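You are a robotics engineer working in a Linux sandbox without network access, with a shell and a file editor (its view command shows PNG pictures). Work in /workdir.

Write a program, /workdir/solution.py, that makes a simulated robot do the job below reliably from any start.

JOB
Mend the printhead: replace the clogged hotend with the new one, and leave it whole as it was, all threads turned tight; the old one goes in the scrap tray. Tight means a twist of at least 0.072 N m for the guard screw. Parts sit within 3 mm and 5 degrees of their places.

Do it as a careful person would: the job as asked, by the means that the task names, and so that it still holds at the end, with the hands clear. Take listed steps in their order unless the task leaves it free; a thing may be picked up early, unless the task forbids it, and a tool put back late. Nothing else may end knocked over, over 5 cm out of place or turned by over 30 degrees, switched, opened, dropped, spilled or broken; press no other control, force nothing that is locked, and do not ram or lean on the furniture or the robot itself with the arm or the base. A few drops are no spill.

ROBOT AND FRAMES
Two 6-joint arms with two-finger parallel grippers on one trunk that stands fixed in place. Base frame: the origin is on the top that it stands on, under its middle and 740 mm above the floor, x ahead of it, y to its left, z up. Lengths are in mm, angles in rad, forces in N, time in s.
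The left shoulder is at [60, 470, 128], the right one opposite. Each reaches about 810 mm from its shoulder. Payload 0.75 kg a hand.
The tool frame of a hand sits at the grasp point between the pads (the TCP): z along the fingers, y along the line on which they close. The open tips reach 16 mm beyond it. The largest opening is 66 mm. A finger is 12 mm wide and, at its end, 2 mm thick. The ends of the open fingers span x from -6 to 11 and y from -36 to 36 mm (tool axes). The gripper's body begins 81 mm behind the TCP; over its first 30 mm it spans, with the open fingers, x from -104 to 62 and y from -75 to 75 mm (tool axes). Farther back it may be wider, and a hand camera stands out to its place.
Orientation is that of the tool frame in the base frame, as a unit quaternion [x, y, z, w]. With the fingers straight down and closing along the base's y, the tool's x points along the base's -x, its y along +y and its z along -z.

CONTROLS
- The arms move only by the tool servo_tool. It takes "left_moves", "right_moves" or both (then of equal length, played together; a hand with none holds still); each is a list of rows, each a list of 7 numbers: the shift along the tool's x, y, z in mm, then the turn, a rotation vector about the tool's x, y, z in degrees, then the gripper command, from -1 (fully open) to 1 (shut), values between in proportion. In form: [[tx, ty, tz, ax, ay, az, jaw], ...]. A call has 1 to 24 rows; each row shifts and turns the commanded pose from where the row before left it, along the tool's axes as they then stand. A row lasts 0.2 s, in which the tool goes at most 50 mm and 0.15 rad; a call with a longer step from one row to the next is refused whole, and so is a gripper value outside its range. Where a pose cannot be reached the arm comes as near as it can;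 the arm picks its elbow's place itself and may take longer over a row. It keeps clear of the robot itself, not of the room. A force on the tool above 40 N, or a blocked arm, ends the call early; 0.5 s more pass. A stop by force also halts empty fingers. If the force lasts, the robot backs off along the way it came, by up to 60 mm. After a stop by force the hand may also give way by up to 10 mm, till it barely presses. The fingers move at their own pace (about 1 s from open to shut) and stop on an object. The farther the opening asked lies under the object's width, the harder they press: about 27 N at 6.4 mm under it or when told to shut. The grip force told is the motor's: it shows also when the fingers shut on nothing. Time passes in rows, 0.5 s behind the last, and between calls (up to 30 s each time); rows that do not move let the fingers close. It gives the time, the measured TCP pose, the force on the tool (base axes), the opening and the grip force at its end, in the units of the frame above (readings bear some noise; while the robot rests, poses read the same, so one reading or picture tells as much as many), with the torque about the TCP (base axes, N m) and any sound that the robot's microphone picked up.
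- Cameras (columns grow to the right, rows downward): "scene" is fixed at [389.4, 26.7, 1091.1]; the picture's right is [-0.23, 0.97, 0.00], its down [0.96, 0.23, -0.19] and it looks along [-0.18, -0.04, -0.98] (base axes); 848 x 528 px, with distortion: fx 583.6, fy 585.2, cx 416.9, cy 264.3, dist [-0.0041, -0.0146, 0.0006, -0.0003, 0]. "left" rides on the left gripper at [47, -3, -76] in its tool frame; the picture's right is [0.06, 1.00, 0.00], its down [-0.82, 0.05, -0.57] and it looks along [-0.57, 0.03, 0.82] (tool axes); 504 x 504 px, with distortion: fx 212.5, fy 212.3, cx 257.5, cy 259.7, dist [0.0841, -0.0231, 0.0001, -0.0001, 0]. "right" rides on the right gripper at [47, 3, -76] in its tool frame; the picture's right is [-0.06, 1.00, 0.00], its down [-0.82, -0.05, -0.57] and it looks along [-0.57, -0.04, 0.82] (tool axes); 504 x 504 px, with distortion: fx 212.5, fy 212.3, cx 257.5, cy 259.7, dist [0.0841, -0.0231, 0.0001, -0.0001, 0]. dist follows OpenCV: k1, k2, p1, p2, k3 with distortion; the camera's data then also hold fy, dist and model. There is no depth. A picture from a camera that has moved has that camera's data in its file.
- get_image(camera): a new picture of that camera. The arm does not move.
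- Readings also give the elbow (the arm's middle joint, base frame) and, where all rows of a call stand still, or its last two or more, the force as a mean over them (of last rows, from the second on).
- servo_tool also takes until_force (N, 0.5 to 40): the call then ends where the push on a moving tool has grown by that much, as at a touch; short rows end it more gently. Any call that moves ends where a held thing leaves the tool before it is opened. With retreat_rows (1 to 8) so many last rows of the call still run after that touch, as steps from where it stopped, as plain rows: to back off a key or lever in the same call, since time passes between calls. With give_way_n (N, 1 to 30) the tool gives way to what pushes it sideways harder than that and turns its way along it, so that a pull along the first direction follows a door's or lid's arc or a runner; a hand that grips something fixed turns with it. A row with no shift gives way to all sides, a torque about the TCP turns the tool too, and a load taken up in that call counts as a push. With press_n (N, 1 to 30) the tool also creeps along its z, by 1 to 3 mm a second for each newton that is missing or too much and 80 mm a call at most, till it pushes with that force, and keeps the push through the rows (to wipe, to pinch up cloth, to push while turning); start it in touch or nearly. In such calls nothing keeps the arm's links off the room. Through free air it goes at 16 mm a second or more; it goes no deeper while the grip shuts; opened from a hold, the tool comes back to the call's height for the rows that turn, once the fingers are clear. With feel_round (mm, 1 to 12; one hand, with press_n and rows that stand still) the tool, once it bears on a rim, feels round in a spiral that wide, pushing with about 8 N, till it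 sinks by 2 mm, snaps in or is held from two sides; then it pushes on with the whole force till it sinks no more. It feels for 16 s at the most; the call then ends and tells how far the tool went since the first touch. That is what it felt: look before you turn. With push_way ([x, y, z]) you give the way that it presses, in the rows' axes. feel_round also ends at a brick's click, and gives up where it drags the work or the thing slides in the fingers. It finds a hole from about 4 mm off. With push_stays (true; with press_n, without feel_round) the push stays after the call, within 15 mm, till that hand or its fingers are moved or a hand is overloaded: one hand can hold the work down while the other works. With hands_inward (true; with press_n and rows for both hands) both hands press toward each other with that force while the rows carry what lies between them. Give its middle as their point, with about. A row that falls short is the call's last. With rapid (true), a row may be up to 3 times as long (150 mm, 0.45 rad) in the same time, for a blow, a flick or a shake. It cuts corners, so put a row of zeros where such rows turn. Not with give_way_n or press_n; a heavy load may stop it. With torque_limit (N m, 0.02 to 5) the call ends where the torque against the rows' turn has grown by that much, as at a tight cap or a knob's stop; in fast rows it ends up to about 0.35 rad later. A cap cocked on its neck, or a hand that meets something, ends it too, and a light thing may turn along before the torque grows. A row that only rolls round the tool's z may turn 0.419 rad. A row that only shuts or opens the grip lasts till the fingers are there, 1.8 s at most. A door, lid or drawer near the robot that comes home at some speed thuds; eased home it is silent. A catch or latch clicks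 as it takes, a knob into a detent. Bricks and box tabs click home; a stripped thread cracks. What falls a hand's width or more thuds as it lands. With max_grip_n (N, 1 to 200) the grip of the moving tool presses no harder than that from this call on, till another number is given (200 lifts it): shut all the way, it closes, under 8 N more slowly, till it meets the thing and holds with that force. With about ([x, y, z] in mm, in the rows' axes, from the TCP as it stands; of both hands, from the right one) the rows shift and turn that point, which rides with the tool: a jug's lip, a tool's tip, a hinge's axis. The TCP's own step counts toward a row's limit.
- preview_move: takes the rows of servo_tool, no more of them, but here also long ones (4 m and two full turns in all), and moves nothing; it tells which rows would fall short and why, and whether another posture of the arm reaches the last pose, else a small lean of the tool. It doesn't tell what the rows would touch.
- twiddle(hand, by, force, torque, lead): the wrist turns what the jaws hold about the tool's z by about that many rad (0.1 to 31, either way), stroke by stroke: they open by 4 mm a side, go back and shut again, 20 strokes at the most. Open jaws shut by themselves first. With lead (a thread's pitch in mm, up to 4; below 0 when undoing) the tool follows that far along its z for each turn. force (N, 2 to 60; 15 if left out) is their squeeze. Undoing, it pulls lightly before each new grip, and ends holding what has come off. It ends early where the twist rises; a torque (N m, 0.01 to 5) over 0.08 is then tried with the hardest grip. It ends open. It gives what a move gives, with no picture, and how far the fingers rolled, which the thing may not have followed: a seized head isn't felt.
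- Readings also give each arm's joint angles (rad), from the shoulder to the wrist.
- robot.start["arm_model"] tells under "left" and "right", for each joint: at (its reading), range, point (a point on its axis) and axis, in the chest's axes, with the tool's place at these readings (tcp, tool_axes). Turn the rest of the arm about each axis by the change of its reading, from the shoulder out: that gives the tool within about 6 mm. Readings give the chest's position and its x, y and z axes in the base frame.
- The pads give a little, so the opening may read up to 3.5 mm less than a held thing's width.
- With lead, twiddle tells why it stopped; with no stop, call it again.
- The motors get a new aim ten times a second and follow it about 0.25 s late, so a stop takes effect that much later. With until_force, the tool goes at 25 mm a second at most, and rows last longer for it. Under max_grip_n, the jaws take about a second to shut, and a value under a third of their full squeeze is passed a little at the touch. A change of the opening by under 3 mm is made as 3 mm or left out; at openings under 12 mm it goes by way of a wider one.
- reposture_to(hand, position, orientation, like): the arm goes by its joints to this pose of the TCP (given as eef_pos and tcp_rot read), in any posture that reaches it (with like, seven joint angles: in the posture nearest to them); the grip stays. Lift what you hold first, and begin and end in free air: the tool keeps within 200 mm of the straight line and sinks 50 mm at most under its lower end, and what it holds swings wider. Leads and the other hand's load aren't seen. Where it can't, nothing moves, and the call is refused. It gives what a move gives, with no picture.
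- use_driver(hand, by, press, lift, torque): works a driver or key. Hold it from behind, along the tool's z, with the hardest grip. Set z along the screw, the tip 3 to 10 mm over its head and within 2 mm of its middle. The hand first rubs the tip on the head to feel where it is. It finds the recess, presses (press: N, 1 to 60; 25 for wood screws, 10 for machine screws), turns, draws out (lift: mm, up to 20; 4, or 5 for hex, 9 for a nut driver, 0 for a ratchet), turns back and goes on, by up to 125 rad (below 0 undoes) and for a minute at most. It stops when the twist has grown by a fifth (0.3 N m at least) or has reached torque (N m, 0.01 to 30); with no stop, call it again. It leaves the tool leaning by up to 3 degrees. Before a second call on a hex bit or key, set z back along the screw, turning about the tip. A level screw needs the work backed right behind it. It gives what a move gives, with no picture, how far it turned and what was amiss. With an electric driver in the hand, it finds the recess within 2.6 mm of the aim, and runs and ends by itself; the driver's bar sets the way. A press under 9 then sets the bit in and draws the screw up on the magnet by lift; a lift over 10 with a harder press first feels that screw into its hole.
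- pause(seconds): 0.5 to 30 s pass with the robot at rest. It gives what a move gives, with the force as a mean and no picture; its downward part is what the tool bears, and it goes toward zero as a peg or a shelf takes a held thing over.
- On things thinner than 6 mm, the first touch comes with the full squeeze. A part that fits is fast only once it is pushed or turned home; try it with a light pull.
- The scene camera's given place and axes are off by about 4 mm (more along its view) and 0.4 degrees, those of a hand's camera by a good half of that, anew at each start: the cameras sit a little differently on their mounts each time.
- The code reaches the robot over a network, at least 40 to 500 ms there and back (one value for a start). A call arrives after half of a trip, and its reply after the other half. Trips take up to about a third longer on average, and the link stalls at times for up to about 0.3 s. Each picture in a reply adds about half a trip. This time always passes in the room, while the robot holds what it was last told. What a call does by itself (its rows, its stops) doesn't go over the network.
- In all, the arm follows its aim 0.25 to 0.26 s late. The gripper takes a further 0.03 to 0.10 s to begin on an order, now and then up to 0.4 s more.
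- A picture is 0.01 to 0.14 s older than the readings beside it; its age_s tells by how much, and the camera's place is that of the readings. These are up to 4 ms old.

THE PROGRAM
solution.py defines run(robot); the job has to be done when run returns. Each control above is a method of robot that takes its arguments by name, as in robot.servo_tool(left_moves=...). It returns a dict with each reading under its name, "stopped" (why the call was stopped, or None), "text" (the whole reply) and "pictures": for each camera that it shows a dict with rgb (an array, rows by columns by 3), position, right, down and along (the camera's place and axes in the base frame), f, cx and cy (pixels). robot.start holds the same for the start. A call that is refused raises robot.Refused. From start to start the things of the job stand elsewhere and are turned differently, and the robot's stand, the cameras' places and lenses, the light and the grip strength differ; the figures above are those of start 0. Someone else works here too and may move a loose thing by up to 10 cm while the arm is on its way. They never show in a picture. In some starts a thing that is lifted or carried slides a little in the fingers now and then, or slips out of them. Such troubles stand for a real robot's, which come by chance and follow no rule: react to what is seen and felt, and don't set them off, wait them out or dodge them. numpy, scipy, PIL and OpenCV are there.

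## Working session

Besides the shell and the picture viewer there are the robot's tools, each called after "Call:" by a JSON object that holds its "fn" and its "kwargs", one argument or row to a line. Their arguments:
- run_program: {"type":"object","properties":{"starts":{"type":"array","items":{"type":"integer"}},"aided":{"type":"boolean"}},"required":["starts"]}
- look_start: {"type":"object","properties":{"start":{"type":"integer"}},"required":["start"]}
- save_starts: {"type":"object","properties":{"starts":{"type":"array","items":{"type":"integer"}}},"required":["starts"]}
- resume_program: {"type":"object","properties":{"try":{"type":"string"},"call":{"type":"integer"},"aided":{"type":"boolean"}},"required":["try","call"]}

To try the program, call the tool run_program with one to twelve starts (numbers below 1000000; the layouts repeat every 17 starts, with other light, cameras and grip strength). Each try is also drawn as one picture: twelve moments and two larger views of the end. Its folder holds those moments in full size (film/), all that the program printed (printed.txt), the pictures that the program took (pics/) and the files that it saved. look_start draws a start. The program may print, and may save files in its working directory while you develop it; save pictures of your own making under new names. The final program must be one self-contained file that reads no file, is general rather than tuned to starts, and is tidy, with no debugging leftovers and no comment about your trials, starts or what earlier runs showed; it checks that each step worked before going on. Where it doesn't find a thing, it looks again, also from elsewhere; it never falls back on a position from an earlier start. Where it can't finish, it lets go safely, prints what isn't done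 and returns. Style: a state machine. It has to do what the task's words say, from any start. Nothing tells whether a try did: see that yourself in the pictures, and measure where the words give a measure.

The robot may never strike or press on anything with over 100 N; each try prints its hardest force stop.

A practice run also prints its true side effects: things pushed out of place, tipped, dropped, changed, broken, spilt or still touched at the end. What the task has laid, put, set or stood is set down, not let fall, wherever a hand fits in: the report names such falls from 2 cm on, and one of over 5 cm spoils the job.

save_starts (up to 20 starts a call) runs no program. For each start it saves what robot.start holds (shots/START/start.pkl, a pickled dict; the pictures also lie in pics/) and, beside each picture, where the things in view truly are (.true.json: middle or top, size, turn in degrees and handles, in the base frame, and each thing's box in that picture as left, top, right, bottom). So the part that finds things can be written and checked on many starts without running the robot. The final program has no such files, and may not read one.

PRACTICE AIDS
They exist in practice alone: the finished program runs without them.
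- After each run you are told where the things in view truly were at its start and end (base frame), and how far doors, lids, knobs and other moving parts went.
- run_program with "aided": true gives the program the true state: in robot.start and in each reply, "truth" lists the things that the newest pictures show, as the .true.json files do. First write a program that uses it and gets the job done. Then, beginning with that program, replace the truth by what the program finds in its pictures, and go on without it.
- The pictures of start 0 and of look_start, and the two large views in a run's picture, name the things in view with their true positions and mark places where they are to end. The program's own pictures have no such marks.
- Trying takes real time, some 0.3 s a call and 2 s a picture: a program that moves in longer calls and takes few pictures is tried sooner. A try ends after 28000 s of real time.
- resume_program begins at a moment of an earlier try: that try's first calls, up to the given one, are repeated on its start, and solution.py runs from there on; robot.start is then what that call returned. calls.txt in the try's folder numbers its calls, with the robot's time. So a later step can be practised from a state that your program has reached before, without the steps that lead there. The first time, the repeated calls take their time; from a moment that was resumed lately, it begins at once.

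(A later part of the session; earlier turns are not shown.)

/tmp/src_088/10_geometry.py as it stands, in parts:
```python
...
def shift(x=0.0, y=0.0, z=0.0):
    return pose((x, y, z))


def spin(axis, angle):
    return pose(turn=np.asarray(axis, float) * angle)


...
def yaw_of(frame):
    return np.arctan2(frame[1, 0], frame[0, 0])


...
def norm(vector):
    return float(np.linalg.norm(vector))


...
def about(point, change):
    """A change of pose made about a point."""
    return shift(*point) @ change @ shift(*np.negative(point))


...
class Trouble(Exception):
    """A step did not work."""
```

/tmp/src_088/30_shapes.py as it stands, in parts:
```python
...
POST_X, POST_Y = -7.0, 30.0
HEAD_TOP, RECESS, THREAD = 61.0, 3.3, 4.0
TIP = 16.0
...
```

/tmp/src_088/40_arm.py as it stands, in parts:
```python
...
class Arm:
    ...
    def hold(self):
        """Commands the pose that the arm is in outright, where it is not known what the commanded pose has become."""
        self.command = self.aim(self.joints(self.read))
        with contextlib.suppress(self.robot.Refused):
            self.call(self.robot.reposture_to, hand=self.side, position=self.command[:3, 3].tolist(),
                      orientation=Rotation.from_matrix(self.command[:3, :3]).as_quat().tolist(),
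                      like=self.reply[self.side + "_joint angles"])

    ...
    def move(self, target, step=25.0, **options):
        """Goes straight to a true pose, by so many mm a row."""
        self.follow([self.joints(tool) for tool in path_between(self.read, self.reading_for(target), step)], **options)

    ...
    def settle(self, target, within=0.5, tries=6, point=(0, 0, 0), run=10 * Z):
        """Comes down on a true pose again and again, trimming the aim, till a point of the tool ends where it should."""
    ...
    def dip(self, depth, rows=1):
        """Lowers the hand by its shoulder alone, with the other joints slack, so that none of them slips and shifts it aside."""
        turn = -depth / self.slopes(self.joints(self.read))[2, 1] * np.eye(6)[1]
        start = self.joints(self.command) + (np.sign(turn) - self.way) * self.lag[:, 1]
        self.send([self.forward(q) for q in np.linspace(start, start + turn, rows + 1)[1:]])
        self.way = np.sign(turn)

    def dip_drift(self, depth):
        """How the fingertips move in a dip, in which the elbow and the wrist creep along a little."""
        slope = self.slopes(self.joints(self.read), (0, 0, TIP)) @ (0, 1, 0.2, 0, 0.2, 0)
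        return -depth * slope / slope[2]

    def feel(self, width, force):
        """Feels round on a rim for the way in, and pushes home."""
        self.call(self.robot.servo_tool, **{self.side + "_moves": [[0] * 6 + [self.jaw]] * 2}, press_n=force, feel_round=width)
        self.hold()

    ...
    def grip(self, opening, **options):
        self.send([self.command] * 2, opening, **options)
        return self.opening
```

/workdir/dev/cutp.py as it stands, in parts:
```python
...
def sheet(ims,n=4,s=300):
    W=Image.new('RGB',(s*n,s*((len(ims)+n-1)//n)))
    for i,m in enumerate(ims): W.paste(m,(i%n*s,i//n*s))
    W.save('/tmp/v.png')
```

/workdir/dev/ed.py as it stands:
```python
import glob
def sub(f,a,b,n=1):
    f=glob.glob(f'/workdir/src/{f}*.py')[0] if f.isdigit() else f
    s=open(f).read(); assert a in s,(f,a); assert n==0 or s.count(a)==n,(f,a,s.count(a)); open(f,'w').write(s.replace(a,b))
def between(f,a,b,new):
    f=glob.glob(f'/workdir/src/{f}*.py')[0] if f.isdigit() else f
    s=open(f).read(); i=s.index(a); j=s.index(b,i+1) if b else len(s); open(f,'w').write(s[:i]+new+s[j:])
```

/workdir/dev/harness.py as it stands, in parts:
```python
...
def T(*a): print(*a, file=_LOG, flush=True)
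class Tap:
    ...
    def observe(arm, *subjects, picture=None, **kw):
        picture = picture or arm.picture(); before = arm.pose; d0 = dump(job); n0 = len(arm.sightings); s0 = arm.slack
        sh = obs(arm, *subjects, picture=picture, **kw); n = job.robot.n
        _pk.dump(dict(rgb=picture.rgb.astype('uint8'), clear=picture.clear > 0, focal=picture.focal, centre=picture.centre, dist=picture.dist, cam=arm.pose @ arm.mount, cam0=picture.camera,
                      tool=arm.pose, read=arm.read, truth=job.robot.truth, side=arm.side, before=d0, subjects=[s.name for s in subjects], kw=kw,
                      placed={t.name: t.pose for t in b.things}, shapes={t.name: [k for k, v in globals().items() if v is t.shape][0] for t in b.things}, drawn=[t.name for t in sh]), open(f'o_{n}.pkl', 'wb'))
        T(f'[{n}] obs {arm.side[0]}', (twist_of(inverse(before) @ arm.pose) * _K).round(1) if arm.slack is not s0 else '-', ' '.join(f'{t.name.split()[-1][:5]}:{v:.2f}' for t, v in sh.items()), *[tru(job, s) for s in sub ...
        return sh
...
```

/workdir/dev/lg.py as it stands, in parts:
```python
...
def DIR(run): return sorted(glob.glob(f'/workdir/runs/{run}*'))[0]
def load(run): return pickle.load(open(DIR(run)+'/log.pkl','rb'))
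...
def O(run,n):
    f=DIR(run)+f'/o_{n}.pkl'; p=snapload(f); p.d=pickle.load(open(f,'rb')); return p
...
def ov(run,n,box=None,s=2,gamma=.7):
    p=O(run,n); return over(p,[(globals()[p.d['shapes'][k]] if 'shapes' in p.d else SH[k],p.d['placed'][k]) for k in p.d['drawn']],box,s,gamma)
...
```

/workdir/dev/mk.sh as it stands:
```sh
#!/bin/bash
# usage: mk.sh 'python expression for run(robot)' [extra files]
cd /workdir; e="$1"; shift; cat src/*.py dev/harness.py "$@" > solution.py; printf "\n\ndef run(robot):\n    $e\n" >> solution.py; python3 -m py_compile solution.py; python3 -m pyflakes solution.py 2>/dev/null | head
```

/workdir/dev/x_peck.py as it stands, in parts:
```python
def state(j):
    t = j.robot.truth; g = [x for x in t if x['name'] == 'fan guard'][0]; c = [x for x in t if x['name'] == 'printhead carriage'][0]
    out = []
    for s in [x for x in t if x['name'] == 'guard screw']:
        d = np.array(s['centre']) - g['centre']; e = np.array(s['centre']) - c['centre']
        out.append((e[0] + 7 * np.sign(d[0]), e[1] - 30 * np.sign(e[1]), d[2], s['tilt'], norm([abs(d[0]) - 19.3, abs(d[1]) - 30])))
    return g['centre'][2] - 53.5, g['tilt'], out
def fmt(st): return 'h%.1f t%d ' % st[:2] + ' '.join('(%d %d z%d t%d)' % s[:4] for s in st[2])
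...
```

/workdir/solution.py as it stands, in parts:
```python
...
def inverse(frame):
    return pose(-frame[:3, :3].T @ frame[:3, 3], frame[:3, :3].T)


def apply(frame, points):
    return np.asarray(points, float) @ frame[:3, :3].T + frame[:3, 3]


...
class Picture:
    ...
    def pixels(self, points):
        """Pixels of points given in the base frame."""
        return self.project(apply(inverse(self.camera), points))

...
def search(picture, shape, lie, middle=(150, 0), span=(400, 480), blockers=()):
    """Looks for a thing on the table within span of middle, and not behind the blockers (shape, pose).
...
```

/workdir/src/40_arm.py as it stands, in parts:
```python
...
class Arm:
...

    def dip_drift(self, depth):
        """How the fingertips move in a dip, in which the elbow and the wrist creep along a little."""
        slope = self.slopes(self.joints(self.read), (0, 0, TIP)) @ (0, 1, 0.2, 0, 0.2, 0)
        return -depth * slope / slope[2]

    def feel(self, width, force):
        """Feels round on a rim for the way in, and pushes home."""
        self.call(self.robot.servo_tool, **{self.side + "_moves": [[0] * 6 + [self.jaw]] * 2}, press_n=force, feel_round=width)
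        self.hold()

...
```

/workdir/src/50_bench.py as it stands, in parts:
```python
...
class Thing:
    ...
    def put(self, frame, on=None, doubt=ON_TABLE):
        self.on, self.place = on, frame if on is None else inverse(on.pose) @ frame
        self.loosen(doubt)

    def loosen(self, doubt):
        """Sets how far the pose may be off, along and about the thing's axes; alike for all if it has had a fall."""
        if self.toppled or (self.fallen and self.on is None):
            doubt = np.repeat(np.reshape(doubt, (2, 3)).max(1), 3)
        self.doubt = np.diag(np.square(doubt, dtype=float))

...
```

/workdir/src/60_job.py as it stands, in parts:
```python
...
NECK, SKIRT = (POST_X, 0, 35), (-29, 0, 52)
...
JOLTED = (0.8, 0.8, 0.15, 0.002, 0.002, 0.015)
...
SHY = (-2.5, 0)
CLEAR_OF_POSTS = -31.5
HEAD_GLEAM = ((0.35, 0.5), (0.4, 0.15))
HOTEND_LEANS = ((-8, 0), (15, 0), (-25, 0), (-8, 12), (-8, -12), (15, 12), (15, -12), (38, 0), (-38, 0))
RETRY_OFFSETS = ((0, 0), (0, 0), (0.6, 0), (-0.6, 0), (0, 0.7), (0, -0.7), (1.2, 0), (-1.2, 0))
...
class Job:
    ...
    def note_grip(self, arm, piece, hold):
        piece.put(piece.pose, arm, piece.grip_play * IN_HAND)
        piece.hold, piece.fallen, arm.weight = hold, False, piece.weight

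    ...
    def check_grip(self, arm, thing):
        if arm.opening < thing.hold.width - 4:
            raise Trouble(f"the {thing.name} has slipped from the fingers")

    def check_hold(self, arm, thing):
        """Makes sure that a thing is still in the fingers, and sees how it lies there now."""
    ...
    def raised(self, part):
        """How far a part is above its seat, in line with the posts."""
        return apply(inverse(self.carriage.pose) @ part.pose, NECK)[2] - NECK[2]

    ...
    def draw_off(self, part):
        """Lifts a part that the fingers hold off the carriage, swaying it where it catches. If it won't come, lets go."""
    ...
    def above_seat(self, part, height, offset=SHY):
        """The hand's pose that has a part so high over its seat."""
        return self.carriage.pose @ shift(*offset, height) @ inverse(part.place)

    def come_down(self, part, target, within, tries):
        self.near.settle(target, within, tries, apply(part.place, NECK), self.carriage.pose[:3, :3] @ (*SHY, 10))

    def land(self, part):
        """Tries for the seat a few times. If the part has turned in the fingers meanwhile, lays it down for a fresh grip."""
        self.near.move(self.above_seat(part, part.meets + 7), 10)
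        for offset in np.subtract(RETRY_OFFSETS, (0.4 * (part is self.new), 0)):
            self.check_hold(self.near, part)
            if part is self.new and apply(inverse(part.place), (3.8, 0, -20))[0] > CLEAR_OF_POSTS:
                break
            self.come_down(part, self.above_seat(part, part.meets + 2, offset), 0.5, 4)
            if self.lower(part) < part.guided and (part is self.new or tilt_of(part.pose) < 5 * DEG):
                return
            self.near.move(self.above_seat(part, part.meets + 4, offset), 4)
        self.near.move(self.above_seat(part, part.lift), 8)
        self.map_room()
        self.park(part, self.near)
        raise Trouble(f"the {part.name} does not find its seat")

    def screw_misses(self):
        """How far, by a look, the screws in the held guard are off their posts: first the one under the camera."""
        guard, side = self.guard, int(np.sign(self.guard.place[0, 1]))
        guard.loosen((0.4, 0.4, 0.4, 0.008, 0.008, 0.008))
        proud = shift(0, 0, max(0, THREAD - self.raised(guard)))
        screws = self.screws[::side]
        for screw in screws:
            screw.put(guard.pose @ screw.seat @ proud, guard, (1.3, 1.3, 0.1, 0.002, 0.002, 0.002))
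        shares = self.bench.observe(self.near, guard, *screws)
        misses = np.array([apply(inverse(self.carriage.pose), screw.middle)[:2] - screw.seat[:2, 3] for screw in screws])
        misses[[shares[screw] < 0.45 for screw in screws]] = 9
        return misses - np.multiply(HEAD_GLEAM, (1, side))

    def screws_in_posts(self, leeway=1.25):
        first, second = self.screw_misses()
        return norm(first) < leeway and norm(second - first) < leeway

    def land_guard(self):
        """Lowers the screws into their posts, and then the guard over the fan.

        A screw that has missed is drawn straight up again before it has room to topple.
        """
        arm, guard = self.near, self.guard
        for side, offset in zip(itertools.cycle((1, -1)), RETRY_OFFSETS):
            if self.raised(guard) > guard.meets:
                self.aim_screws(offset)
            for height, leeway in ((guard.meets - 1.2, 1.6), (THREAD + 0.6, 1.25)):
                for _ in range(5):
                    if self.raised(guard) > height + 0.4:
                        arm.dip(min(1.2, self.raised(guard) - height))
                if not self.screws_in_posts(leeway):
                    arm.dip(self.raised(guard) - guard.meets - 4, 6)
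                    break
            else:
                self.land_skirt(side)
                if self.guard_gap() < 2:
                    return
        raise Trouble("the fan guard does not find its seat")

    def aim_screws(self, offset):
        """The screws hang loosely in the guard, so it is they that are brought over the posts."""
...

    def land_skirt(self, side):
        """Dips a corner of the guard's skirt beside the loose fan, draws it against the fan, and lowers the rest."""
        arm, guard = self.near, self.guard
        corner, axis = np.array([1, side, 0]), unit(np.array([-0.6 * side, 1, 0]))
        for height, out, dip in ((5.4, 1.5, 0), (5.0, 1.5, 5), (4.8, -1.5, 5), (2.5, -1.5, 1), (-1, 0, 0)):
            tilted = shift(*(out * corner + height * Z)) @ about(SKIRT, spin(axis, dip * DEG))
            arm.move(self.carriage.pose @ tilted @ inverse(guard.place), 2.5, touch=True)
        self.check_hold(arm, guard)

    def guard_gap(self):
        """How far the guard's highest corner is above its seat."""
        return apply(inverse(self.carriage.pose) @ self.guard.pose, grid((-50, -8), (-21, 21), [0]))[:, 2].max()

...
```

```bash
cd /workdir; d=$(ls -d runs/* | tail -1); echo $d; grep -E "^D|##|Error" $d/trace.txt | cut -c1-330
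```

```text
runs/093_start53
D 0 share 0.88 gap 0.5 True None  | h9.5 t1 (0 0 z0 t1) (0 0 z0 t1)  | h0.5 t0 (0 0 z4 t0) (0 0 z4 t0)  | h0.5 t0 (0 0 z4 t0) (0 0 z4 t0)  | h10.5 t1 (0 0 z0 t1) (0 0 z1 t1)
D 1 share 0.88 gap 0.3 True None  | h9.5 t1 (0 1 z0 t1) (-1 1 z0 t1)  | h0.5 t0 (0 0 z4 t0) (0 0 z4 t0)  | h0.5 t0 (0 0 z4 t0) (0 0 z4 t0)  | h6.5 t1 (0 0 z0 t1) (0 0 z1 t1)
D 2 share 0.89 gap 6.0 False None  | h9.5 t0 (0 1 z0 t0) (0 1 z0 t0)  | h3.5 t5 (0 0 z1 t0) (0 0 z1 t0)  | h3.5 t4 (0 0 z1 t0) (0 0 z1 t0)  | h13.5 t3 (0 -1 z1 t3) (0 -1 z-2 t3)
D 3 share 0.88 gap 3.5 False None  | h7.5 t0 (0 1 z1 t0) (-1 0 z1 t0)  | h2.5 t3 (0 0 z2 t0) (0 0 z2 t0)  | h2.5 t3 (0 0 z2 t0) (0 0 z2 t0)  | h10.5 t2 (0 0 z2 t2) (0 0 z-1 t2)
D 4 share 0.84 gap 3.8 False None  | h8.5 t0 (-1 0 z1 t0) (-1 0 z1 t0)  | h2.5 t3 (0 0 z2 t0) (0 0 z2 t0)  | h2.5 t4 (0 0 z2 t0) (0 0 z2 t0)  | h11.5 t3 (0 0 z2 t3) (0 0 z-2 t3)
D 5 share 0.85 gap 0.2 True None  | h9.5 t0 (0 0 z1 t0) (0 0 z1 t0)  | h0.5 t0 (0 0 z4 t0) (0 0 z4 t0)  | h0.5 t0 (0 0 z4 t0) (0 0 z4 t0)  | h6.5 t0 (0 0 z1 t0) (0 0 z1 t0)
D 6 share 0.89 gap 3.8 False None  | h9.5 t1 (0 0 z0 t1) (-1 0 z0 t1)  | h2.5 t3 (0 0 z2 t0) (0 0 z2 t0)  | h2.5 t3 (0 0 z2 t0) (0 0 z2 t0)  | h11.5 t2 (0 0 z1 t2) (0 0 z-1 t2)
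D 7 share 0.88 gap 0.5 True None  | h9.5 t0 (0 1 z0 t0) (-1 1 z1 t0)  | h0.5 t0 (0 0 z4 t0) (0 0 z4 t0)  | h0.5 t0 (0 0 z4 t0) (0 0 z4 t0)  | h9.5 t1 (0 0 z0 t1) (0 0 z1 t1)
D 8 share 0.84 gap 4.2 False None  | h9.5 t1 (0 0 z0 t1) (-1 1 z1 t1)  | h2.5 t3 (0 0 z2 t0) (0 0 z2 t0)  | h2.5 t3 (0 0 z2 t0) (0 0 z2 t0)  | h12.5 t1 (0 -1 z1 t1) (0 -1 z0 t1)
D 9 share 0.83 gap 4.0 False None  | h8.5 t1 (0 1 z1 t1) (-1 1 z1 t1)  | h2.5 t3 (0 0 z2 t0) (0 0 z2 t0)  | h2.5 t3 (0 0 z2 t0) (0 0 z2 t0)  | h11.5 t2 (0 0 z2 t2) (0 1 z0 t2)
D 10 share 0.87 gap 3.8 False None  | h8.5 t1 (0 1 z0 t1) (-1 1 z1 t1)  | h2.5 t3 (0 0 z2 t0) (0 0 z2 t0)  | h2.5 t3 (0 0 z2 t0) (0 0 z2 t0)  | h10.5 t3 (0 1 z2 t3) (0 0 z-1 t3)
D 11  | h9.5 t1 (0 2 z1 t1) (-1 1 z0 t1)  | h2.5 t4 (16 -154 z-52 t76) (0 0 z2 t0) LOST
[728] ## lost 11
[728] ## t 991.7 calls 728
```

```bash
cd /workdir; grep -E "screw_misses|^D" runs/093_start53/trace.txt | sed -E 's/ +/ /g; s/-2[89] [-0-9]+ 49 y-[0-9]+ t0 \| //; s/^D ([0-9]+).*/== D\1/' | awk '/^==/{print p2; print p1; print; p1=p2=""; next} {p2=p1; p1=$0}' | cut -c1-150
```

```text
 -> screw_misses [[-0.3, 0.3], [0.0, 0.4]] h 8.8 -25 1 63 y-90 t1 | -7 30 63 y-47 t1 | -7 -30 63 y37 t1
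 -> screw_misses [[-0.0, -0.3], [0.2, -0.4]] h -0.2 -26 0 54 y-91 t0 | -7 30 58 y-42 t0 | -7 -30 58 y36 t0
== D0
 -> screw_misses [[0.5, 0.4], [-0.2, -0.4]] h 8.7 -26 2 63 y-91 t1 | -7 31 63 y-43 t1 | -8 -29 63 y35 t1
 -> screw_misses [[0.6, -0.3], [0.4, -1.3]] h -0.2 -27 0 54 y-90 t0 | -7 30 58 y-9 t0 | -7 -30 58 y19 t0
== D1
 -> screw_misses [[0.3, 0.2], [0.3, 0.1]] h 8.7 -26 2 63 y-91 t0 | -7 31 63 y-10 t0 | -7 -29 63 y19 t0
 -> screw_misses [[-0.1, -0.3], [0.9, -2.6]] h 1.4 -29 1 50 y-90 t2 | -26 0 57 y-89 t5 | -7 30 58 y7 t0 | -7 -30 58 y-24 t0
== D2
 -> screw_misses [[-0.0, 0.2], [-0.6, 0.3]] h 7.3 -26 0 61 y-90 t0 | -7 31 62 y5 t0 | -8 -30 62 y-23 t0
 -> screw_misses [[-0.2, -0.2], [0.7, -1.3]] h 1.7 -29 1 50 y-90 t2 | -26 0 56 y-91 t3 | -7 30 58 y-1 t0 | -7 -30 58 y-23 t0
== D3
 -> screw_misses [[-0.1, -0.4], [-0.5, 0.1]] h 8.2 -30 1 49 y-90 t0 | -27 0 62 y-91 t0 | -8 30 63 y-1 t0 | -8 -30 63 y-23 t0
 -> screw_misses [[-0.1, -0.2], [1.3, -2.2]] h 1.7 -29 1 49 y-90 t1 | -26 0 56 y-89 t4 | -7 30 58 y-1 t0 | -7 -30 58 y26 t0
== D4
 -> screw_misses [[0.5, -0.2], [0.5, -0.3]] h 9.3 -26 0 63 y-89 t0 | -7 30 64 y0 t0 | -7 -30 64 y26 t0
 -> screw_misses [[0.5, -0.2], [0.4, -0.2]] h -0.2 -26 0 54 y-90 t0 | -7 30 58 y-1 t0 | -7 -30 58 y26 t0
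== D5
 -> screw_misses [[0.7, -0.5], [0.0, 0.1]] h 9.0 -26 2 63 y-91 t1 | -7 30 63 y-2 t1 | -8 -30 63 y25 t1
 -> screw_misses [[0.1, -0.7], [1.3, -2.2]] h 2.2 -29 1 50 y-90 t2 | -26 -1 56 y-89 t3 | -7 30 58 y1 t0 | -7 -30 58 y22 t0
== D6
 -> screw_misses [[0.1, 0.0], [-0.3, 0.1]] h 9.2 -26 0 63 y-90 t0 | -7 31 63 y-1 t0 | -8 -29 64 y22 t0
 -> screw_misses [[0.6, -0.6], [0.6, 0.0]] h 0.2 -27 1 54 y-90 t0 | -7 30 58 y-1 t0 | -7 -30 58 y25 t0
== D7
 -> screw_misses [[0.2, -0.6], [-0.4, -0.1]] h 9.1 -27 1 63 y-90 t1 | -7 30 63 y-1 t1 | -8 -29 64 y24 t1
 -> screw_misses [[-0.4, -0.6], [1.5, -2.0]] h 2.1 -29 1 50 y-90 t2 | -27 1 56 y-90 t3 | -7 30 58 y-1 t0 | -7 -30 58 y21 t0
== D8
 -> screw_misses [[0.4, -0.6], [0.3, -0.1]] h 8.3 -30 1 49 y-90 t0 | -27 2 62 y-90 t1 | -7 31 63 y-1 t1 | -8 -29 63 y21 t1
 -> screw_misses [[0.2, -0.7], [1.6, -3.0]] h 2.1 -29 1 49 y-90 t1 | -26 0 56 y-89 t4 | -7 30 58 y6 t0 | -7 -30 58 y12 t0
== D9
 -> screw_misses [[0.0, -0.0], [-0.3, 0.5]] h 8.4 -26 0 62 y-89 t1 | -7 31 62 y6 t1 | -8 -29 63 y12 t1
 -> screw_misses [[-0.1, -0.6], [1.6, -2.3]] h 1.8 -29 1 50 y-90 t2 | -27 0 56 y-90 t3 | -7 30 58 y-3 t0 | -7 -30 58 y40 t0
== D10
 -> screw_misses [[0.1, 0.9], [-0.1, 0.9]] h 8.7 -27 1 62 y-91 t1 | -8 32 63 y-3 t1 | -8 -28 63 y39 t1
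 -> screw_misses [[0.3, 0.6], [0.2, -0.2]] h 9.2 -27 1 63 y-91 t1 | -7 32 64 y-3 t1 | -8 -29 63 y39 t1
== D11
```

```bash
cd /workdir; cat src/30_shapes.py | sed -n 1,182p | grep -n -i -A12 "^SCREW\|^HEAD_TOP\|^GUARD\|POST_X =\|POST_X," | head -90; sed -n '/^class Fit/,/^def /p' src/20_vision.py | head -110
```

```text
7:POST_X, POST_Y = -7.0, 30.0
8:HEAD_TOP, RECESS, THREAD = 61.0, 3.3, 4.0
9-TIP = 16.0
10-DUCT_BOXES = [(-52, 0, -38, 38, 39.6, 43.5), (-46, -16, 16, 20, 10, 40), (-46, -16, -20, -16, 10, 40)]
11-DUCT_RIM, FAN_BOX = (-51.5, -6.5, -22.5, 22.5, 43.5, 47.7), (-49, -9, -20, 20, 44, 54)
12-
13-
14-def nest_edges(eye):
15-    return [outline(rectangle(-71.5, 71.5, -47.5, 47.5, 6), 5.7, 12.5, eye, TEAL),
16-            outline(hole(rectangle(-67.2, 67.2, -43, 43, 8)), None, 12.5, eye, TEAL),
17-            outline(rectangle(-80, 80, -65.9, 65.9, 10), 0, 3.7, eye, PALE)]
18-
19-
20-def carriage_edges(eye):
--
24:        rows += [outline(circle(POST_X, side * 29.9, 2.33, 10), 53.5, 53.5, eye, DARK),
25:                 cylinder((POST_X, side * 29.9, 15), (POST_X, side * 29.9, 29), 7.05, eye, BRIGHT),
26-                 outline(rectangle(-9.8, -3.9, *sorted((side * 6.8, side * 12.1)), 1.5, 1.2), None, 27.3, eye, ORANGE)]
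27-    return rows
28-
29-
30-def post_holes(top, eye, colour):
31:    return [outline(hole(circle(POST_X, side * POST_Y, 4.25)), None, top, eye, colour) for side in (1, -1)]
32-
33-
34-def guard_edges(eye):
35-    return [outline(rectangle(-52, 0, -38, 38, 3.5, 7), 54.3, 57, eye, YELLOW),
36-            outline(hole(circle(-29, 0, 17.8, 24)), 54.3, 57, eye, YELLOW)]
37-
38-
39-def duct_edges(eye):
40-    all_round = joint_silhouette([*DUCT_BOXES, DUCT_RIM], eye, GREEN)
41-    above = unit(eye - (-26, 0, 43))[2]
42-    if above < 0.35:
43-        return [all_round] + (post_holes(39.6, eye, GREEN) if above < -0.35 else [])
--
129:GUARD = Shape(guard_edges, [(-52, 0, -38, 38, 54, 57)], (-26, 0, 57), YELLOW)
130-DUCT = Shape(duct_edges, DUCT_BOXES, (-26, 0, 42), GREEN, 4.0,
131-             [(point, colour, least) for point in grid((-44, -30, -18), (-32, 32), [41.5])
132-              for colour, least in ((NOT_RED, 0.5), (NOT_BLUE, 0.1))], hollow=44)
133-FAN_HUB = Shape(hub_edges, [(-49, -9, -20, 20, 44, 53)], (-29, 0, 53))
134-FAN = Shape(fan_edges, [FAN_BOX], (-29, 0, 49), DARK, 3.0,
135-            [(point, DARK, 0.4) for point in grid((-45, -13), (-16, 16), [49])], hollow=21)
136-CLAMP = Shape(clamp_edges, [(-14, 0, -37, 37, 32, 39.5)], (-7, 0, 40), RED, 3.0)
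137-NEW_HOTEND = hotend_shape(clogged=False)
138-ROLLED_HOTEND = hotend_shape(clogged=False, wide=11.15, high=10.2)
139-OLD_HOTEND = hotend_shape(clogged=True)
140:SCREW = Shape(screw_edges, [(-3, 3, -3, 3, 58, HEAD_TOP)], (0, 0, HEAD_TOP), STEEL)
141-PRINTHEAD = Shape(lambda eye: nest_edges(eye) + guard_edges(eye),
142-                  [(-52, 0, -38, 38, 54, 57), (-52, 0, -36, 36, 32, 44), (-64, 64, -22, 22, 10, 41), (-79, 79, -65, 65, 0, 3)],
143-                  GUARD.mark, YELLOW, 6.0)
144-DRIVER = Shape(driver_edges, [(-19, 19, -19, 19, 111, 219), (-10, 10, -10, 10, 82, 110), (-2, 2, -2, 2, 0, 82)],
145-               (0, 0, 165), GREEN, 6.0, hollow=30)
146-BLOCK = Shape(block_edges, [(-34, 34, -52, 137, 0, 69), (-11, 11, 72, 95, 70, 196)], (0, 83.5, 155), YELLOW, 6.0)
147-MAST = Shape(lambda eye: [], [(-56, 42, -42, 42, 0, 95)] + [(-0.29 * z - 36, -0.29 * z + 22, -19, 19, z + 70, z + 115)
148-                                                            for z in range(20, 600, 45)])
149-TRAY = Shape(tray_edges, [(-65, 65, -55, 55, 0, 4), (-64, -61, -54, 54, 0, 25), (61, 64, -54, 54, 0, 25),
150-                          (-64, 64, -54, -51, 0, 25), (-64, 64, 51, 54, 0, 25)], (0, 0, 10), CRIMSON, 8.0,
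151-             [(point, CRIMSON, 0.2) for point in grid((-40, 0, 40), (-30, 30), [4])])
152-LEAFLET = Shape(leaflet_edges, [(0.505 * z + 8, 193 - 0.2 * z, -209, 209, 0, z + 14) for z in np.linspace(0, 250, 11)],
class Fit:
    """Fits the unknowns of a scene to a picture's edges.

    scene(x) lists (shape, pose in the camera's frame); x is expected within sigma of zero.
    Afterwards shown and hits count, for each shape, the edge samples that are in view and that match;
    firm counts the faint ones among these for less.
    """

    def __init__(self, picture, scene, sigma, reaches=(5, 3, 2, 1.5), start=None, blockers=()):
        self.sigma, self.blockers = np.asarray(sigma, float), blockers
        self.x = np.zeros(len(sigma)) if start is None else np.array(start, float)
        for reach in reaches:
            self.refine(picture, scene, reach)
        self.share = self.hits / np.maximum(self.shown, 1)

    def refine(self, picture, scene, reach):
        placed = scene(self.x)
        groups = visible_edges(picture, placed, self.blockers)
        self.shown = np.array([len(rows) for rows in groups])
        self.hits = self.firm = np.zeros(len(groups))
        self.covariance = np.diag(self.sigma ** 2)
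        matches, heights = [], []
        for index, rows in enumerate(groups):
            if len(rows):
                spot, normal, height = find_steps(picture, placed[index][1], rows, reach)
                found = height > 0.12
                if found.any():
                    matches.append((index, rows[found, :3], spot[found], normal[found]))
                    heights.append(height[found])
        if not matches:
            return

        def misses(x):
            frames = scene(x)
            return np.concatenate([((picture.project(apply(frames[index][1], points)) - spot) * normal).sum(1)
                                   for index, points, spot, normal in matches])

        miss = misses(self.x)
        nudges = np.diag(self.sigma * 1e-3)
        slopes = np.column_stack([misses(self.x + nudge) - miss for nudge in nudges]) * 1e3
        change, left = np.zeros(len(self.x)), miss
        for scale in np.geomspace(reach, max(0.35, reach / 6), 8):
            weight = 1 / (1 + (left / scale) ** 2) ** 2 / 0.6 ** 2
            information = slopes.T @ (slopes * weight[:, None]) + np.eye(len(self.x))
            change = -np.linalg.solve(information, slopes.T @ (weight * miss) + self.x / self.sigma)
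            left = miss + slopes @ change
        self.x = self.x + change * self.sigma
        self.covariance = np.linalg.inv(information) * np.outer(self.sigma, self.sigma)
        owner = np.concatenate([np.full(len(points), index) for index, points, _, _ in matches])
        close = np.abs(left) < 0.8
        self.hits = np.bincount(owner[close], minlength=len(groups))
        self.firm = np.bincount(owner[close], np.minimum(np.concatenate(heights)[close] / 0.45, 1), len(groups))


def contrast(picture, shape, frames, width):
```

```bash
cd /workdir; cat > dev/bias.py <<'E'
from lg import *
import re,os
rows=[]
for d in sorted(glob.glob('/workdir/runs/0[789]*')+glob.glob('/workdir/runs/1*')):
    if not os.path.exists(d+'/trace.txt'): continue
    m=re.search(r'HEAD_GLEAM = (.*)',open(d+'/solution.py').read())
    if not m: continue
    G=np.array(eval(m.group(1))); run=os.path.basename(d); got=[]
    for m in re.finditer(r'\[(\d+)\] obs (\w)[^\n]*\n +-> screw_misses (\[\[.*\]\]) h ([-0-9.]+) (.*)',open(d+'/trace.txt').read()):
        parts=m.group(5).split('|')
        if len(parts)<3: continue
        if not all(re.search(r' 58 y\S+ t0',p) for p in parts[-2:]) or not re.search(r't[01] *$',parts[-3]): continue
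        o=pickle.load(open(f'{d}/o_{m.group(1)}.pkl','rb')); side=np.sign((inverse(o['tool'])@o['placed']['fan guard'])[0,1])
        x=np.array(eval(m.group(3)))+G*(1,side)
        if np.abs(x).max()<4: got.append((x*(1,side)).ravel())
        arm=m.group(2); h=float(m.group(4))
    if got: rows.append(np.mean(got,0)); print(run,arm,int(side),len(got),h,np.mean(got,0).round(2))
print(np.mean(rows,0).round(2),np.median(rows,0).round(2),np.std(rows,0).round(2))
E
cd dev; PYTHONPATH=$PYTHONPATH:/workdir/dev python3 bias.py; grep -n -A8 "def screw_edges" ../src/30_shapes.py; cat > /tmp/a.py <<'E'
from lg import *
import re
tr=open(DIR('093_start53')+'/trace.txt').read()
ns=[int(x) for x in re.findall(r'\[(\d+)\] obs[^\n]*\n +-> screw_misses',tr)]
n=ns[-1]; p=O('093_start53',n); ims=[ov('093_start53',n,None,1)]
for k in ('left guard screw','right guard screw'):
    c=p.pixels(apply(p.d['placed'][k],(0,0,61))[None])[0].astype(int); ims.append(ov('093_start53',n,(c[0]-25,c[1]-25,c[0]+25,c[1]+25),10))
sheet(ims,3,'/tmp/v.png')
E
PYTHONPATH=$PYTHONPATH:/workdir/dev python3 /tmp/a.py
```

```text
079_start17 r 1 1 4.2 [0.45 1.   0.   0.35]
079_start23 l 1 2 3.9 [-0.1   0.3   0.55 -0.4 ]
079_start24 l 1 2 4.3 [0.65 1.   0.3  0.6 ]
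080_start22 l 1 2 4.1 [-0.1   0.1   0.45 -0.15]
080_start29 l 1 1 4.1 [-0.45  0.8   0.4  -0.15]
080_start31 l 1 1 3.9 [0.35 1.   0.1  0.35]
080_start32 l 1 2 4.1 [ 0.4   0.05  0.45 -0.  ]
080_start33 l 1 4 4.4 [0.17 0.48 0.45 0.27]
080_start44 l 1 2 3.7 [ 0.5   0.15  0.75 -1.55]
081_start31 l 1 3 3.7 [0.75 0.4  0.57 0.18]
086_start35 l 1 1 3.8 [ 0.35  0.4   0.7  -0.35]
086_start36 l 1 1 3.7 [ 0.35  0.3   0.7  -0.25]
086_start38 l 1 1 4.0 [-0.25  0.7   0.5  -0.25]
086_start40 l 1 5 3.6 [0.39 0.06 0.66 0.27]
086_start41 l 1 1 3.1 [ 0.05  0.5   0.9  -0.45]
086_start42 l 1 1 4.0 [0.35 0.6  0.5  0.15]
088_start45 l 1 2 4.3 [0.05 0.6  0.25 0.45]
088_start46 l 1 2 3.0 [0.75 0.5  0.75 0.2 ]
088_start48 l 1 1 3.9 [0.55 0.6  0.5  0.15]
088_start51 r 1 1 2.9 [-0.05  0.5   0.7  -0.25]
088_start52 l 1 1 4.5 [0.15 0.6  0.4  0.05]
088_start54 r 1 2 3.8 [ 0.6   0.35  0.65 -0.25]
093_start53 l 1 4 0.2 [ 0.77  0.15  0.8  -0.33]
[ 0.29  0.48  0.52 -0.06] [ 0.35  0.5   0.5  -0.  ] [0.33 0.28 0.22 0.43]
80:def screw_edges(eye):
81-    return [outline(circle(0, 0, 4.05, 20), HEAD_TOP - 1.3, HEAD_TOP - 1.3, eye, STEEL)]
82-
83-
84-def driver_edges(eye):
85-    """The electric driver: its frame lies at the bit's tip, z up its axis, x along its way bar."""
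86-    rows = [silhouette((-20.6, 20.6, -20.3, 20.3, 111.7, 219.4), 4.7, eye, GREEN),
87-            cylinder((0, 0, 8), (0, 0, 76), 3.1, eye, ANY), cylinder((0, 0, 93), (0, 0, 96), 14.4, eye, DARK, 1.5)]
88-    if abs(eye[1]) > 45:
```

View /tmp/v.png

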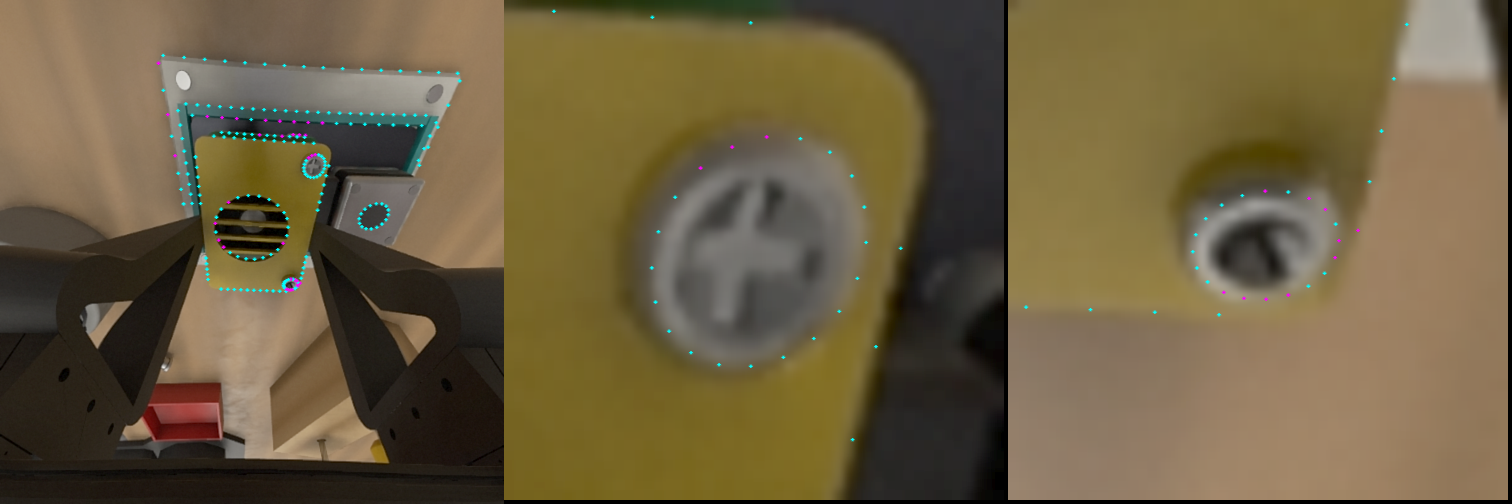

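```bash
cd /workdir; cat > /tmp/e.py <<'E'
import sys; sys.path.insert(0,'/workdir/dev')
from ed import *
between('60','    def screw_misses(self):','    def land_skirt(self','''    def screw_misses(self):
        """How far, by a look, the screws in the guard are off their posts: first the one under the camera."""
        guard, into = self.guard, inverse(self.carriage.pose)
        side = int(np.sign((inverse(self.near.pose) @ guard.pose)[0, 1]))
        guard.loosen((0.4, 0.4, 0.4, 0.008, 0.008, 0.008))
        screws = self.screws[::side]
        for screw in screws:
            proud = max(0, THREAD - (into @ guard.pose @ screw.seat)[2, 3])
            screw.put(shift(0, 0, proud) @ guard.pose @ screw.seat, guard, (1.3, 1.3, 0.1, 0.002, 0.002, 0.002))
        shares = self.bench.observe(self.near, guard, *screws)
        into = inverse(self.carriage.pose)
        misses = np.array([apply(into, screw.middle)[:2] - screw.seat[:2, 3] for screw in screws])
        misses[[shares[screw] < 0.45 for screw in screws]] = 9
        return misses - np.multiply(HEAD_GLEAM, (1, side))

    def screws_in_posts(self):
        first, second = self.screw_misses()
        return norm(first) < 1.25 and norm(second - first) < 1.6

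    def land_guard(self):
        """Gets the screws into their posts, and then the guard over the fan.

        The guard is let go for the last few millimetres, as it sinks straighter than the arm does.
        """
        arm, guard = self.near, self.guard
        for side in (1, -1) * 4:
            if self.raised(guard) > guard.meets:
                self.aim_screws()
                arm.grip(guard.hold.opening)
                guard.put(shift(0, 0, 2) @ self.carriage.pose, self.carriage, (1, 1, 2, 0.04, 0.04, 0.015))
                self.bench.observe(arm, guard)
            caught = self.screws_in_posts()
            if caught and self.guard_gap() < 2:
                return
            if guard.on is not arm:
                arm.settle(guard.pose @ guard.hold.grasps[0], 0.7, 5, (0, 0, TIP))
                arm.grip(0)
                self.note_grip(arm, guard, guard.hold)
                self.check_hold(arm, guard)
            if caught:
                self.land_skirt(side)
            else:
                arm.dip(self.raised(guard) - guard.meets - 5, 6)
        raise Trouble("the fan guard does not find its seat")

    def aim_screws(self):
        """The screws hang loosely in the guard, so it is they that are brought over the posts."""
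        arm, guard, carriage = self.near, self.guard, self.carriage
        arm.move(shift(0, 0, max(0, guard.meets + 9 - self.raised(guard))) @ arm.pose, 3)
        arm.move(self.above_seat(guard, guard.lift, (-26, 0)), 10)
        carriage.loosen(JOLTED)
        self.check_hold(arm, guard)
        arm.move(self.above_seat(guard, guard.meets + 10), 10)
        self.come_down(guard, self.above_seat(guard, guard.meets + 5, (0, 0)), 1.0, 3)
        aims = []
        for attempt in range(15):
            self.check_grip(arm, guard)
            misses = self.screw_misses()
            if np.abs(misses).max() > 6:
                raise Trouble("a screw does not hang in the guard")
            askew = np.sign(guard.place[0, 1]) * (misses[0, 0] - misses[1, 0])
            low = self.raised(guard) < guard.meets + 4
            if low and norm(misses.mean(0)) + max(0, abs(askew) / 2 - 0.2) < 0.22 + 0.035 * attempt:
                return
            now = inverse(carriage.pose) @ guard.pose
            place = apply(now, (POST_X, 0, HEAD_TOP))[:2] - (POST_X, 0) - misses.mean(0)
            aims.append([*place, yaw_of(now) + 0.7 * askew / (2 * POST_Y)])
            x, y, yaw = np.mean(aims[-5:], 0)
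            aim = carriage.pose @ shift(x, y, guard.meets + 2.8) @ about(NECK, spin(Z, yaw))
            self.come_down(guard, aim @ inverse(guard.place), 0.35, 6)
        raise Trouble("the screws do not come to hang over their posts")

''')
between('40','    def dip_drift(self','    def feel(self','')
sub('60','HEAD_GLEAM = ((0.35, 0.5), (0.4, 0.15))','HEAD_GLEAM = ((0.35, 0.48), (0.52, 0.0))  # how far the gleam on a screw\'s head shifts its outline')
sub('60','CLEAR_OF_POSTS = -31.5','CLEAR_OF_POSTS = -31.5  # fingers that hold the hotend farther back than this land on the posts')
sub('60','''        for offset in np.subtract(RETRY_OFFSETS, (0.4''','''        for offset in np.subtract(RETRY_OFFSETS, (0.4''')
E
python3 /tmp/e.py; python3 dev/lint.py; cat >> dev/x_peck.py <<'E'


def lands(j, n):
    arm, g = j.near, j.guard
    for k in range(n):
        j.land_guard(); st = state(j); T('L', k, fmt(st))
        if g.on is not arm:
            arm.settle(g.pose @ g.hold.grasps[0], 0.7, 5, (0, 0, TIP)); arm.grip(0); j.note_grip(arm, g, g.hold)
        j.draw_off(g)
E
dev/mk.sh "harness(robot, lambda j: lands(j, 7), resume=('089_start53',220), limit=620)" dev/x_peck.py
```

```text
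undefined set()
unused []
attrs set()
lines 2489 long>130 15
```

Call:
{"fn": "resume_program", "kwargs": {
  "try": "089_start53",
  "call": 220,
  "aided": true
}}

```text
start 53: the program ran to its end; ended at 647 s after 233 calls; force stops 0; side effects: ph guard is still touched; picture: runs/094_start53/film.png
truly, at the start (base frame, mm): new hotend middle [41.0, -123.0, 11.0], turned -133.0 degrees; fan duct middle [162.0, 70.0, 29.0], turned -90.0 degrees; small fan middle [159.0, 70.0, 49.0], turned -90.0 degrees; fan guard middle [162.0, 70.0, 53.0], turned -90.0 degrees; clogged hotend middle [156.0, 70.0, 23.0], turned -90.0 degrees; scrap tray top [68.0, -275.0, 4.0], turned -90.0 degrees; electric cross screwdriver middle [247.0, -191.0, 159.0], turned -111.0 degrees; cross screwdriver middle [276.0, -113.0, 101.0], turned -111.0 degrees; way bar (green end pushed in: it drives in; red: o middle [252.0, -193.0, 108.0], slid to -5.0 (shut -5.0, open 5.0); tool block middle [261.0, -151.0, 35.0], turned -111.0 degrees; leaflet middle [482.0, 96.0, 133.0], turned -84.0 degrees; printhead carriage middle [188.0, 70.0, 30.0], turned -90.0 degrees; scrap tray middle [68.0, -275.0, 13.0], turned -90.0 degrees; screw block middle [48.0, 240.0, 7.0], turned -90.0 degrees
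truly, at the end (base frame, mm): new hotend middle [41.0, -123.0, 11.0], turned -133.0 degrees; neck clamp middle [181.0, 70.0, 35.0], turned -90.0 degrees; fan duct middle [161.0, 69.0, 29.0], turned -89.0 degrees; small fan middle [158.0, 69.0, 49.0], turned -89.0 degrees; fan guard middle [161.0, 68.0, 64.0], turned -90.0 degrees; guard screw middle [181.0, 99.0, 65.0], turned -37.0 degrees; guard screw middle [180.0, 39.0, 65.0], turned 32.0 degrees; clogged hotend middle [156.0, 70.0, 23.0], turned -90.0 degrees; scrap tray top [68.0, -275.0, 4.0], turned -90.0 degrees; printhead carriage middle [188.0, 70.0, 30.0], turned -90.0 degrees; electric cross screwdriver middle [244.0, -189.0, 159.0], turned -114.0 degrees; cross screwdriver middle [276.0, -113.0, 101.0], turned -111.0 degrees; screw block middle [48.0, 240.0, 7.0], turned -90.0 degrees; tool block middle [261.0, -151.0, 35.0], turned -111.0 degrees; electric cross screwdriver shaft middle [246.0, -190.0, 55.0], turned to 13119.3 degrees (shut 0.0, open 360.0); leaflet middle [482.0, 96.0, 133.0], turned -84.0 degrees
truly, parts that move: way bar (green end pushed in: it drives in; red: o slides from -5 (shut) to 5 (open) mm: -5 at the start, -5 to -5 on the way, -5 at the end; electric cross screwdriver shaft turns from 0 (shut) to 360 (open) degrees: 13119.3 at the start, 13119.3 to 13119.3 on the way, 13119.3 at the end
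Traceback (most recent call last):
  File "solution.py", line 2053, in land_guard
    self.aim_screws()
    ~~~~~~~~~~~~~~~^^
  File "solution.py", line 2571, in g
    r = f(*a, **kw)
  File "solution.py", line 2096, in aim_screws
    raise Trouble("the screws do not come to hang over their posts")
<run_path>.Trouble: the screws do not come to hang over their posts
t 646.4 calls 453
```

```bash
cd /workdir; cat > dev/gl.sh <<'E'
#!/bin/bash
for r in "$@"; do for d in /workdir/runs/$r*; do echo -n "$(basename $d): "; awk '/> land_guard|=== guard_on/{on=1} /=== tighten/{on=0} on' $d/trace.txt | grep -E "screw_misses|screws_in_posts|aim_screws|land_skirt|guard_gap|^L|##" | sed -E 's/.*aim_screws.*/A/; s/.*land_skirt.*/S/; s/.*screws_in_posts True/T/; s/.*screws_in_posts False/F/; s/.*screw_misses (\[\[.*\]\]) h ([-0-9.]+).*/\1@\2/; s/.*guard_gap ([-0-9.]+).*/g\1/; s/.*##.*/#/; s/^L.*/L\n/; s/ //g' | awk '{ if ($0 ~ /^\[\[/) {split($0,a,"@"); if (a[2]>6.8) {last=$0; n++} else {printf "%s(n%d) >%s ", last, n, $0; last=""; n=0} } else if ($0=="") print ""; else printf "%s ", $0}' | sed -E 's/\[\[/(/g; s/\]\]/)/g; s/\],\[/|/g; s/\(n0\) //g' | cut -c1-330; echo; done; done
E
chmod +x dev/gl.sh; dev/gl.sh 094
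```

```text
094_start53: A (-0.2,-0.0|-0.2,0.1)@9.2(n5) >(0.2,-0.5|0.5,0.2)@0.0 T g0.2 L 
A (0.1,-0.3|0.3,0.2)@8.5(n5) >(0.1,-0.7|0.4,-0.6)@2.3 T g3.7 S >(-0.4,0.3|-0.1,0.2)@-0.1 T g0.3 L 
A A A # 
```

```bash
cd /workdir; grep -E "screw_misses|^L|aim_screws" runs/094_start53/trace.txt | sed -E 's/ +/ /g; s/-[23][890] [-0-9]+ 49 y-[0-9]+ t0 \| //' | tail -22 | cut -c1-150;  grep -E "obs" runs/094_start53/trace.txt | tail -8 | cut -c1-150
```

```text
 -> screw_misses [[0.1, -0.3], [0.3, 0.2]] h 8.5 -27 2 62 y-90 t1 | -7 31 63 y-35 t1 | -7 -29 63 y29 t1
 -> screw_misses [[0.1, -0.7], [0.4, -0.6]] h 2.3 -26 0 56 y-89 t3 | -7 30 58 y-36 t0 | -7 -30 58 y32 t0
 -> screw_misses [[-0.4, 0.3], [-0.1, 0.2]] h -0.1 -27 -1 54 y-90 t1 | -7 30 58 y-35 t0 | -7 -30 58 y32 t0
L 1 h0.5 t1 (0 0 z4 t0) (0 0 z4 t0)
=== aim_screws call 340 t=487
 -> screw_misses [[1.3, 0.5], [1.2, 0.8]] h 11.4 -26 -1 65 y-90 t0 | -6 30 66 y-36 t0 | -6 -30 65 y32 t0
 -> screw_misses [[0.4, 0.7], [0.2, 1.0]] h 9.5 -26 -1 63 y-90 t0 | -7 30 64 y-36 t0 | -7 -30 64 y32 t0
 -> screw_misses [[0.4, 0.8], [0.1, 1.1]] h 9.9 -27 -1 64 y-90 t0 | -7 30 64 y-36 t0 | -7 -30 64 y32 t0
 -> screw_misses [[0.5, -1.8], [0.4, -1.5]] h 8.7 -26 -3 62 y-90 t0 | -7 28 63 y-36 t0 | -7 -32 63 y32 t0
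 -> screw_misses [[0.3, 0.7], [0.1, 1.0]] h 8.8 -27 -1 63 y-90 t0 | -7 30 63 y-36 t0 | -7 -30 63 y32 t0
 -> screw_misses [[0.6, -0.8], [0.9, -0.6]] h 9.9 -26 -2 64 y-89 t0 | -7 29 64 y-36 t0 | -6 -31 64 y32 t0
 -> screw_misses [[-0.2, 0.7], [-0.6, 1.1]] h 8.6 -27 -1 63 y-90 t0 | -8 30 63 y-36 t0 | -8 -30 63 y32 t0
 -> screw_misses [[0.3, 1.0], [-0.2, 1.3]] h 11.0 -27 0 65 y-90 t0 | -7 31 65 y-36 t0 | -7 -29 65 y32 t0
 -> screw_misses [[0.8, -0.2], [0.2, 0.1]] h 9.8 -27 -1 64 y-90 t0 | -7 30 64 y-36 t0 | -7 -30 64 y32 t0
 -> screw_misses [[0.9, 0.1], [0.3, 0.4]] h 9.7 -27 -1 64 y-90 t0 | -7 30 64 y-37 t0 | -7 -30 64 y32 t0
 -> screw_misses [[1.0, 0.3], [0.8, 0.4]] h 9.3 -26 -1 63 y-90 t0 | -6 30 64 y-36 t0 | -6 -30 64 y32 t0
 -> screw_misses [[1.8, -0.0], [0.9, 0.4]] h 9.8 -26 -1 64 y-90 t0 | -6 30 64 y-37 t0 | -6 -30 64 y32 t0
 -> screw_misses [[0.9, 0.2], [0.4, 0.5]] h 8.7 -27 -1 63 y-90 t0 | -7 30 63 y-36 t0 | -7 -30 63 y32 t0
 -> screw_misses [[0.7, 0.3], [0.4, 0.6]] h 9.5 -27 -1 63 y-90 t1 | -7 30 64 y-37 t1 | -7 -30 64 y32 t1
 -> screw_misses [[1.0, 0.4], [0.6, 0.6]] h 9.4 -26 -1 63 y-90 t1 | -7 30 64 y-36 t1 | -7 -30 64 y32 t1
 self.aim_screws()
 File "solution.py", line 2096, in aim_screws
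[403] obs l [ 0.  -0.1  0.   0.   0.   0.1] print:0.87 carri:1.00 hoten:0.00 clamp:0.00 duct:0.92 fan:0.00 guard:0.89 screw:0.80 screw:0.80  est[159.2
[408] obs l [-0.2  0.2  0.1  0.   0.  -0. ] print:0.80 carri:1.00 hoten:0.00 clamp:0.38 duct:0.92 fan:0.00 guard:0.90 screw:0.75 screw:0.80  est[159.7
[415] obs l [ 0.2 -0.   0.3  0.   0.  -0. ] print:0.82 carri:1.00 hoten:0.00 clamp:0.25 duct:0.92 fan:0.00 guard:0.90 screw:0.70 screw:0.90  est[159.7
[423] obs l [-0.1 -0.1 -0.2  0.  -0.  -0.1] print:0.79 carri:1.00 hoten:0.00 clamp:0.00 duct:0.83 fan:0.00 guard:0.90 screw:0.85 screw:0.80  est[160.1
[431] obs l [ 0.2  0.2 -0.   0.  -0.1  0.1] print:0.75 carri:1.00 hoten:0.00 clamp:0.25 duct:1.00 fan:0.00 guard:0.90 screw:0.70 screw:0.75  est[160.4
[434] obs l [-0.2 -0.3  0.   0.1  0.2 -0.1] print:0.82 carri:1.00 hoten:0.00 clamp:0.25 duct:0.83 fan:0.00 guard:0.89 screw:0.85 screw:0.85  est[159.8
[439] obs l [ 0.1  0.3 -0.2 -0.1  0.   0. ] print:0.82 carri:1.00 hoten:0.00 clamp:0.38 duct:0.75 fan:0.00 guard:0.87 screw:0.80 screw:0.85  est[159.7
[447] obs l [-0.1 -0.1 -0.   0.1 -0.1  0. ] print:0.80 carri:1.00 hoten:0.00 clamp:0.25 duct:0.92 fan:0.00 guard:0.87 screw:0.85 screw:0.90  est[159.9
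```

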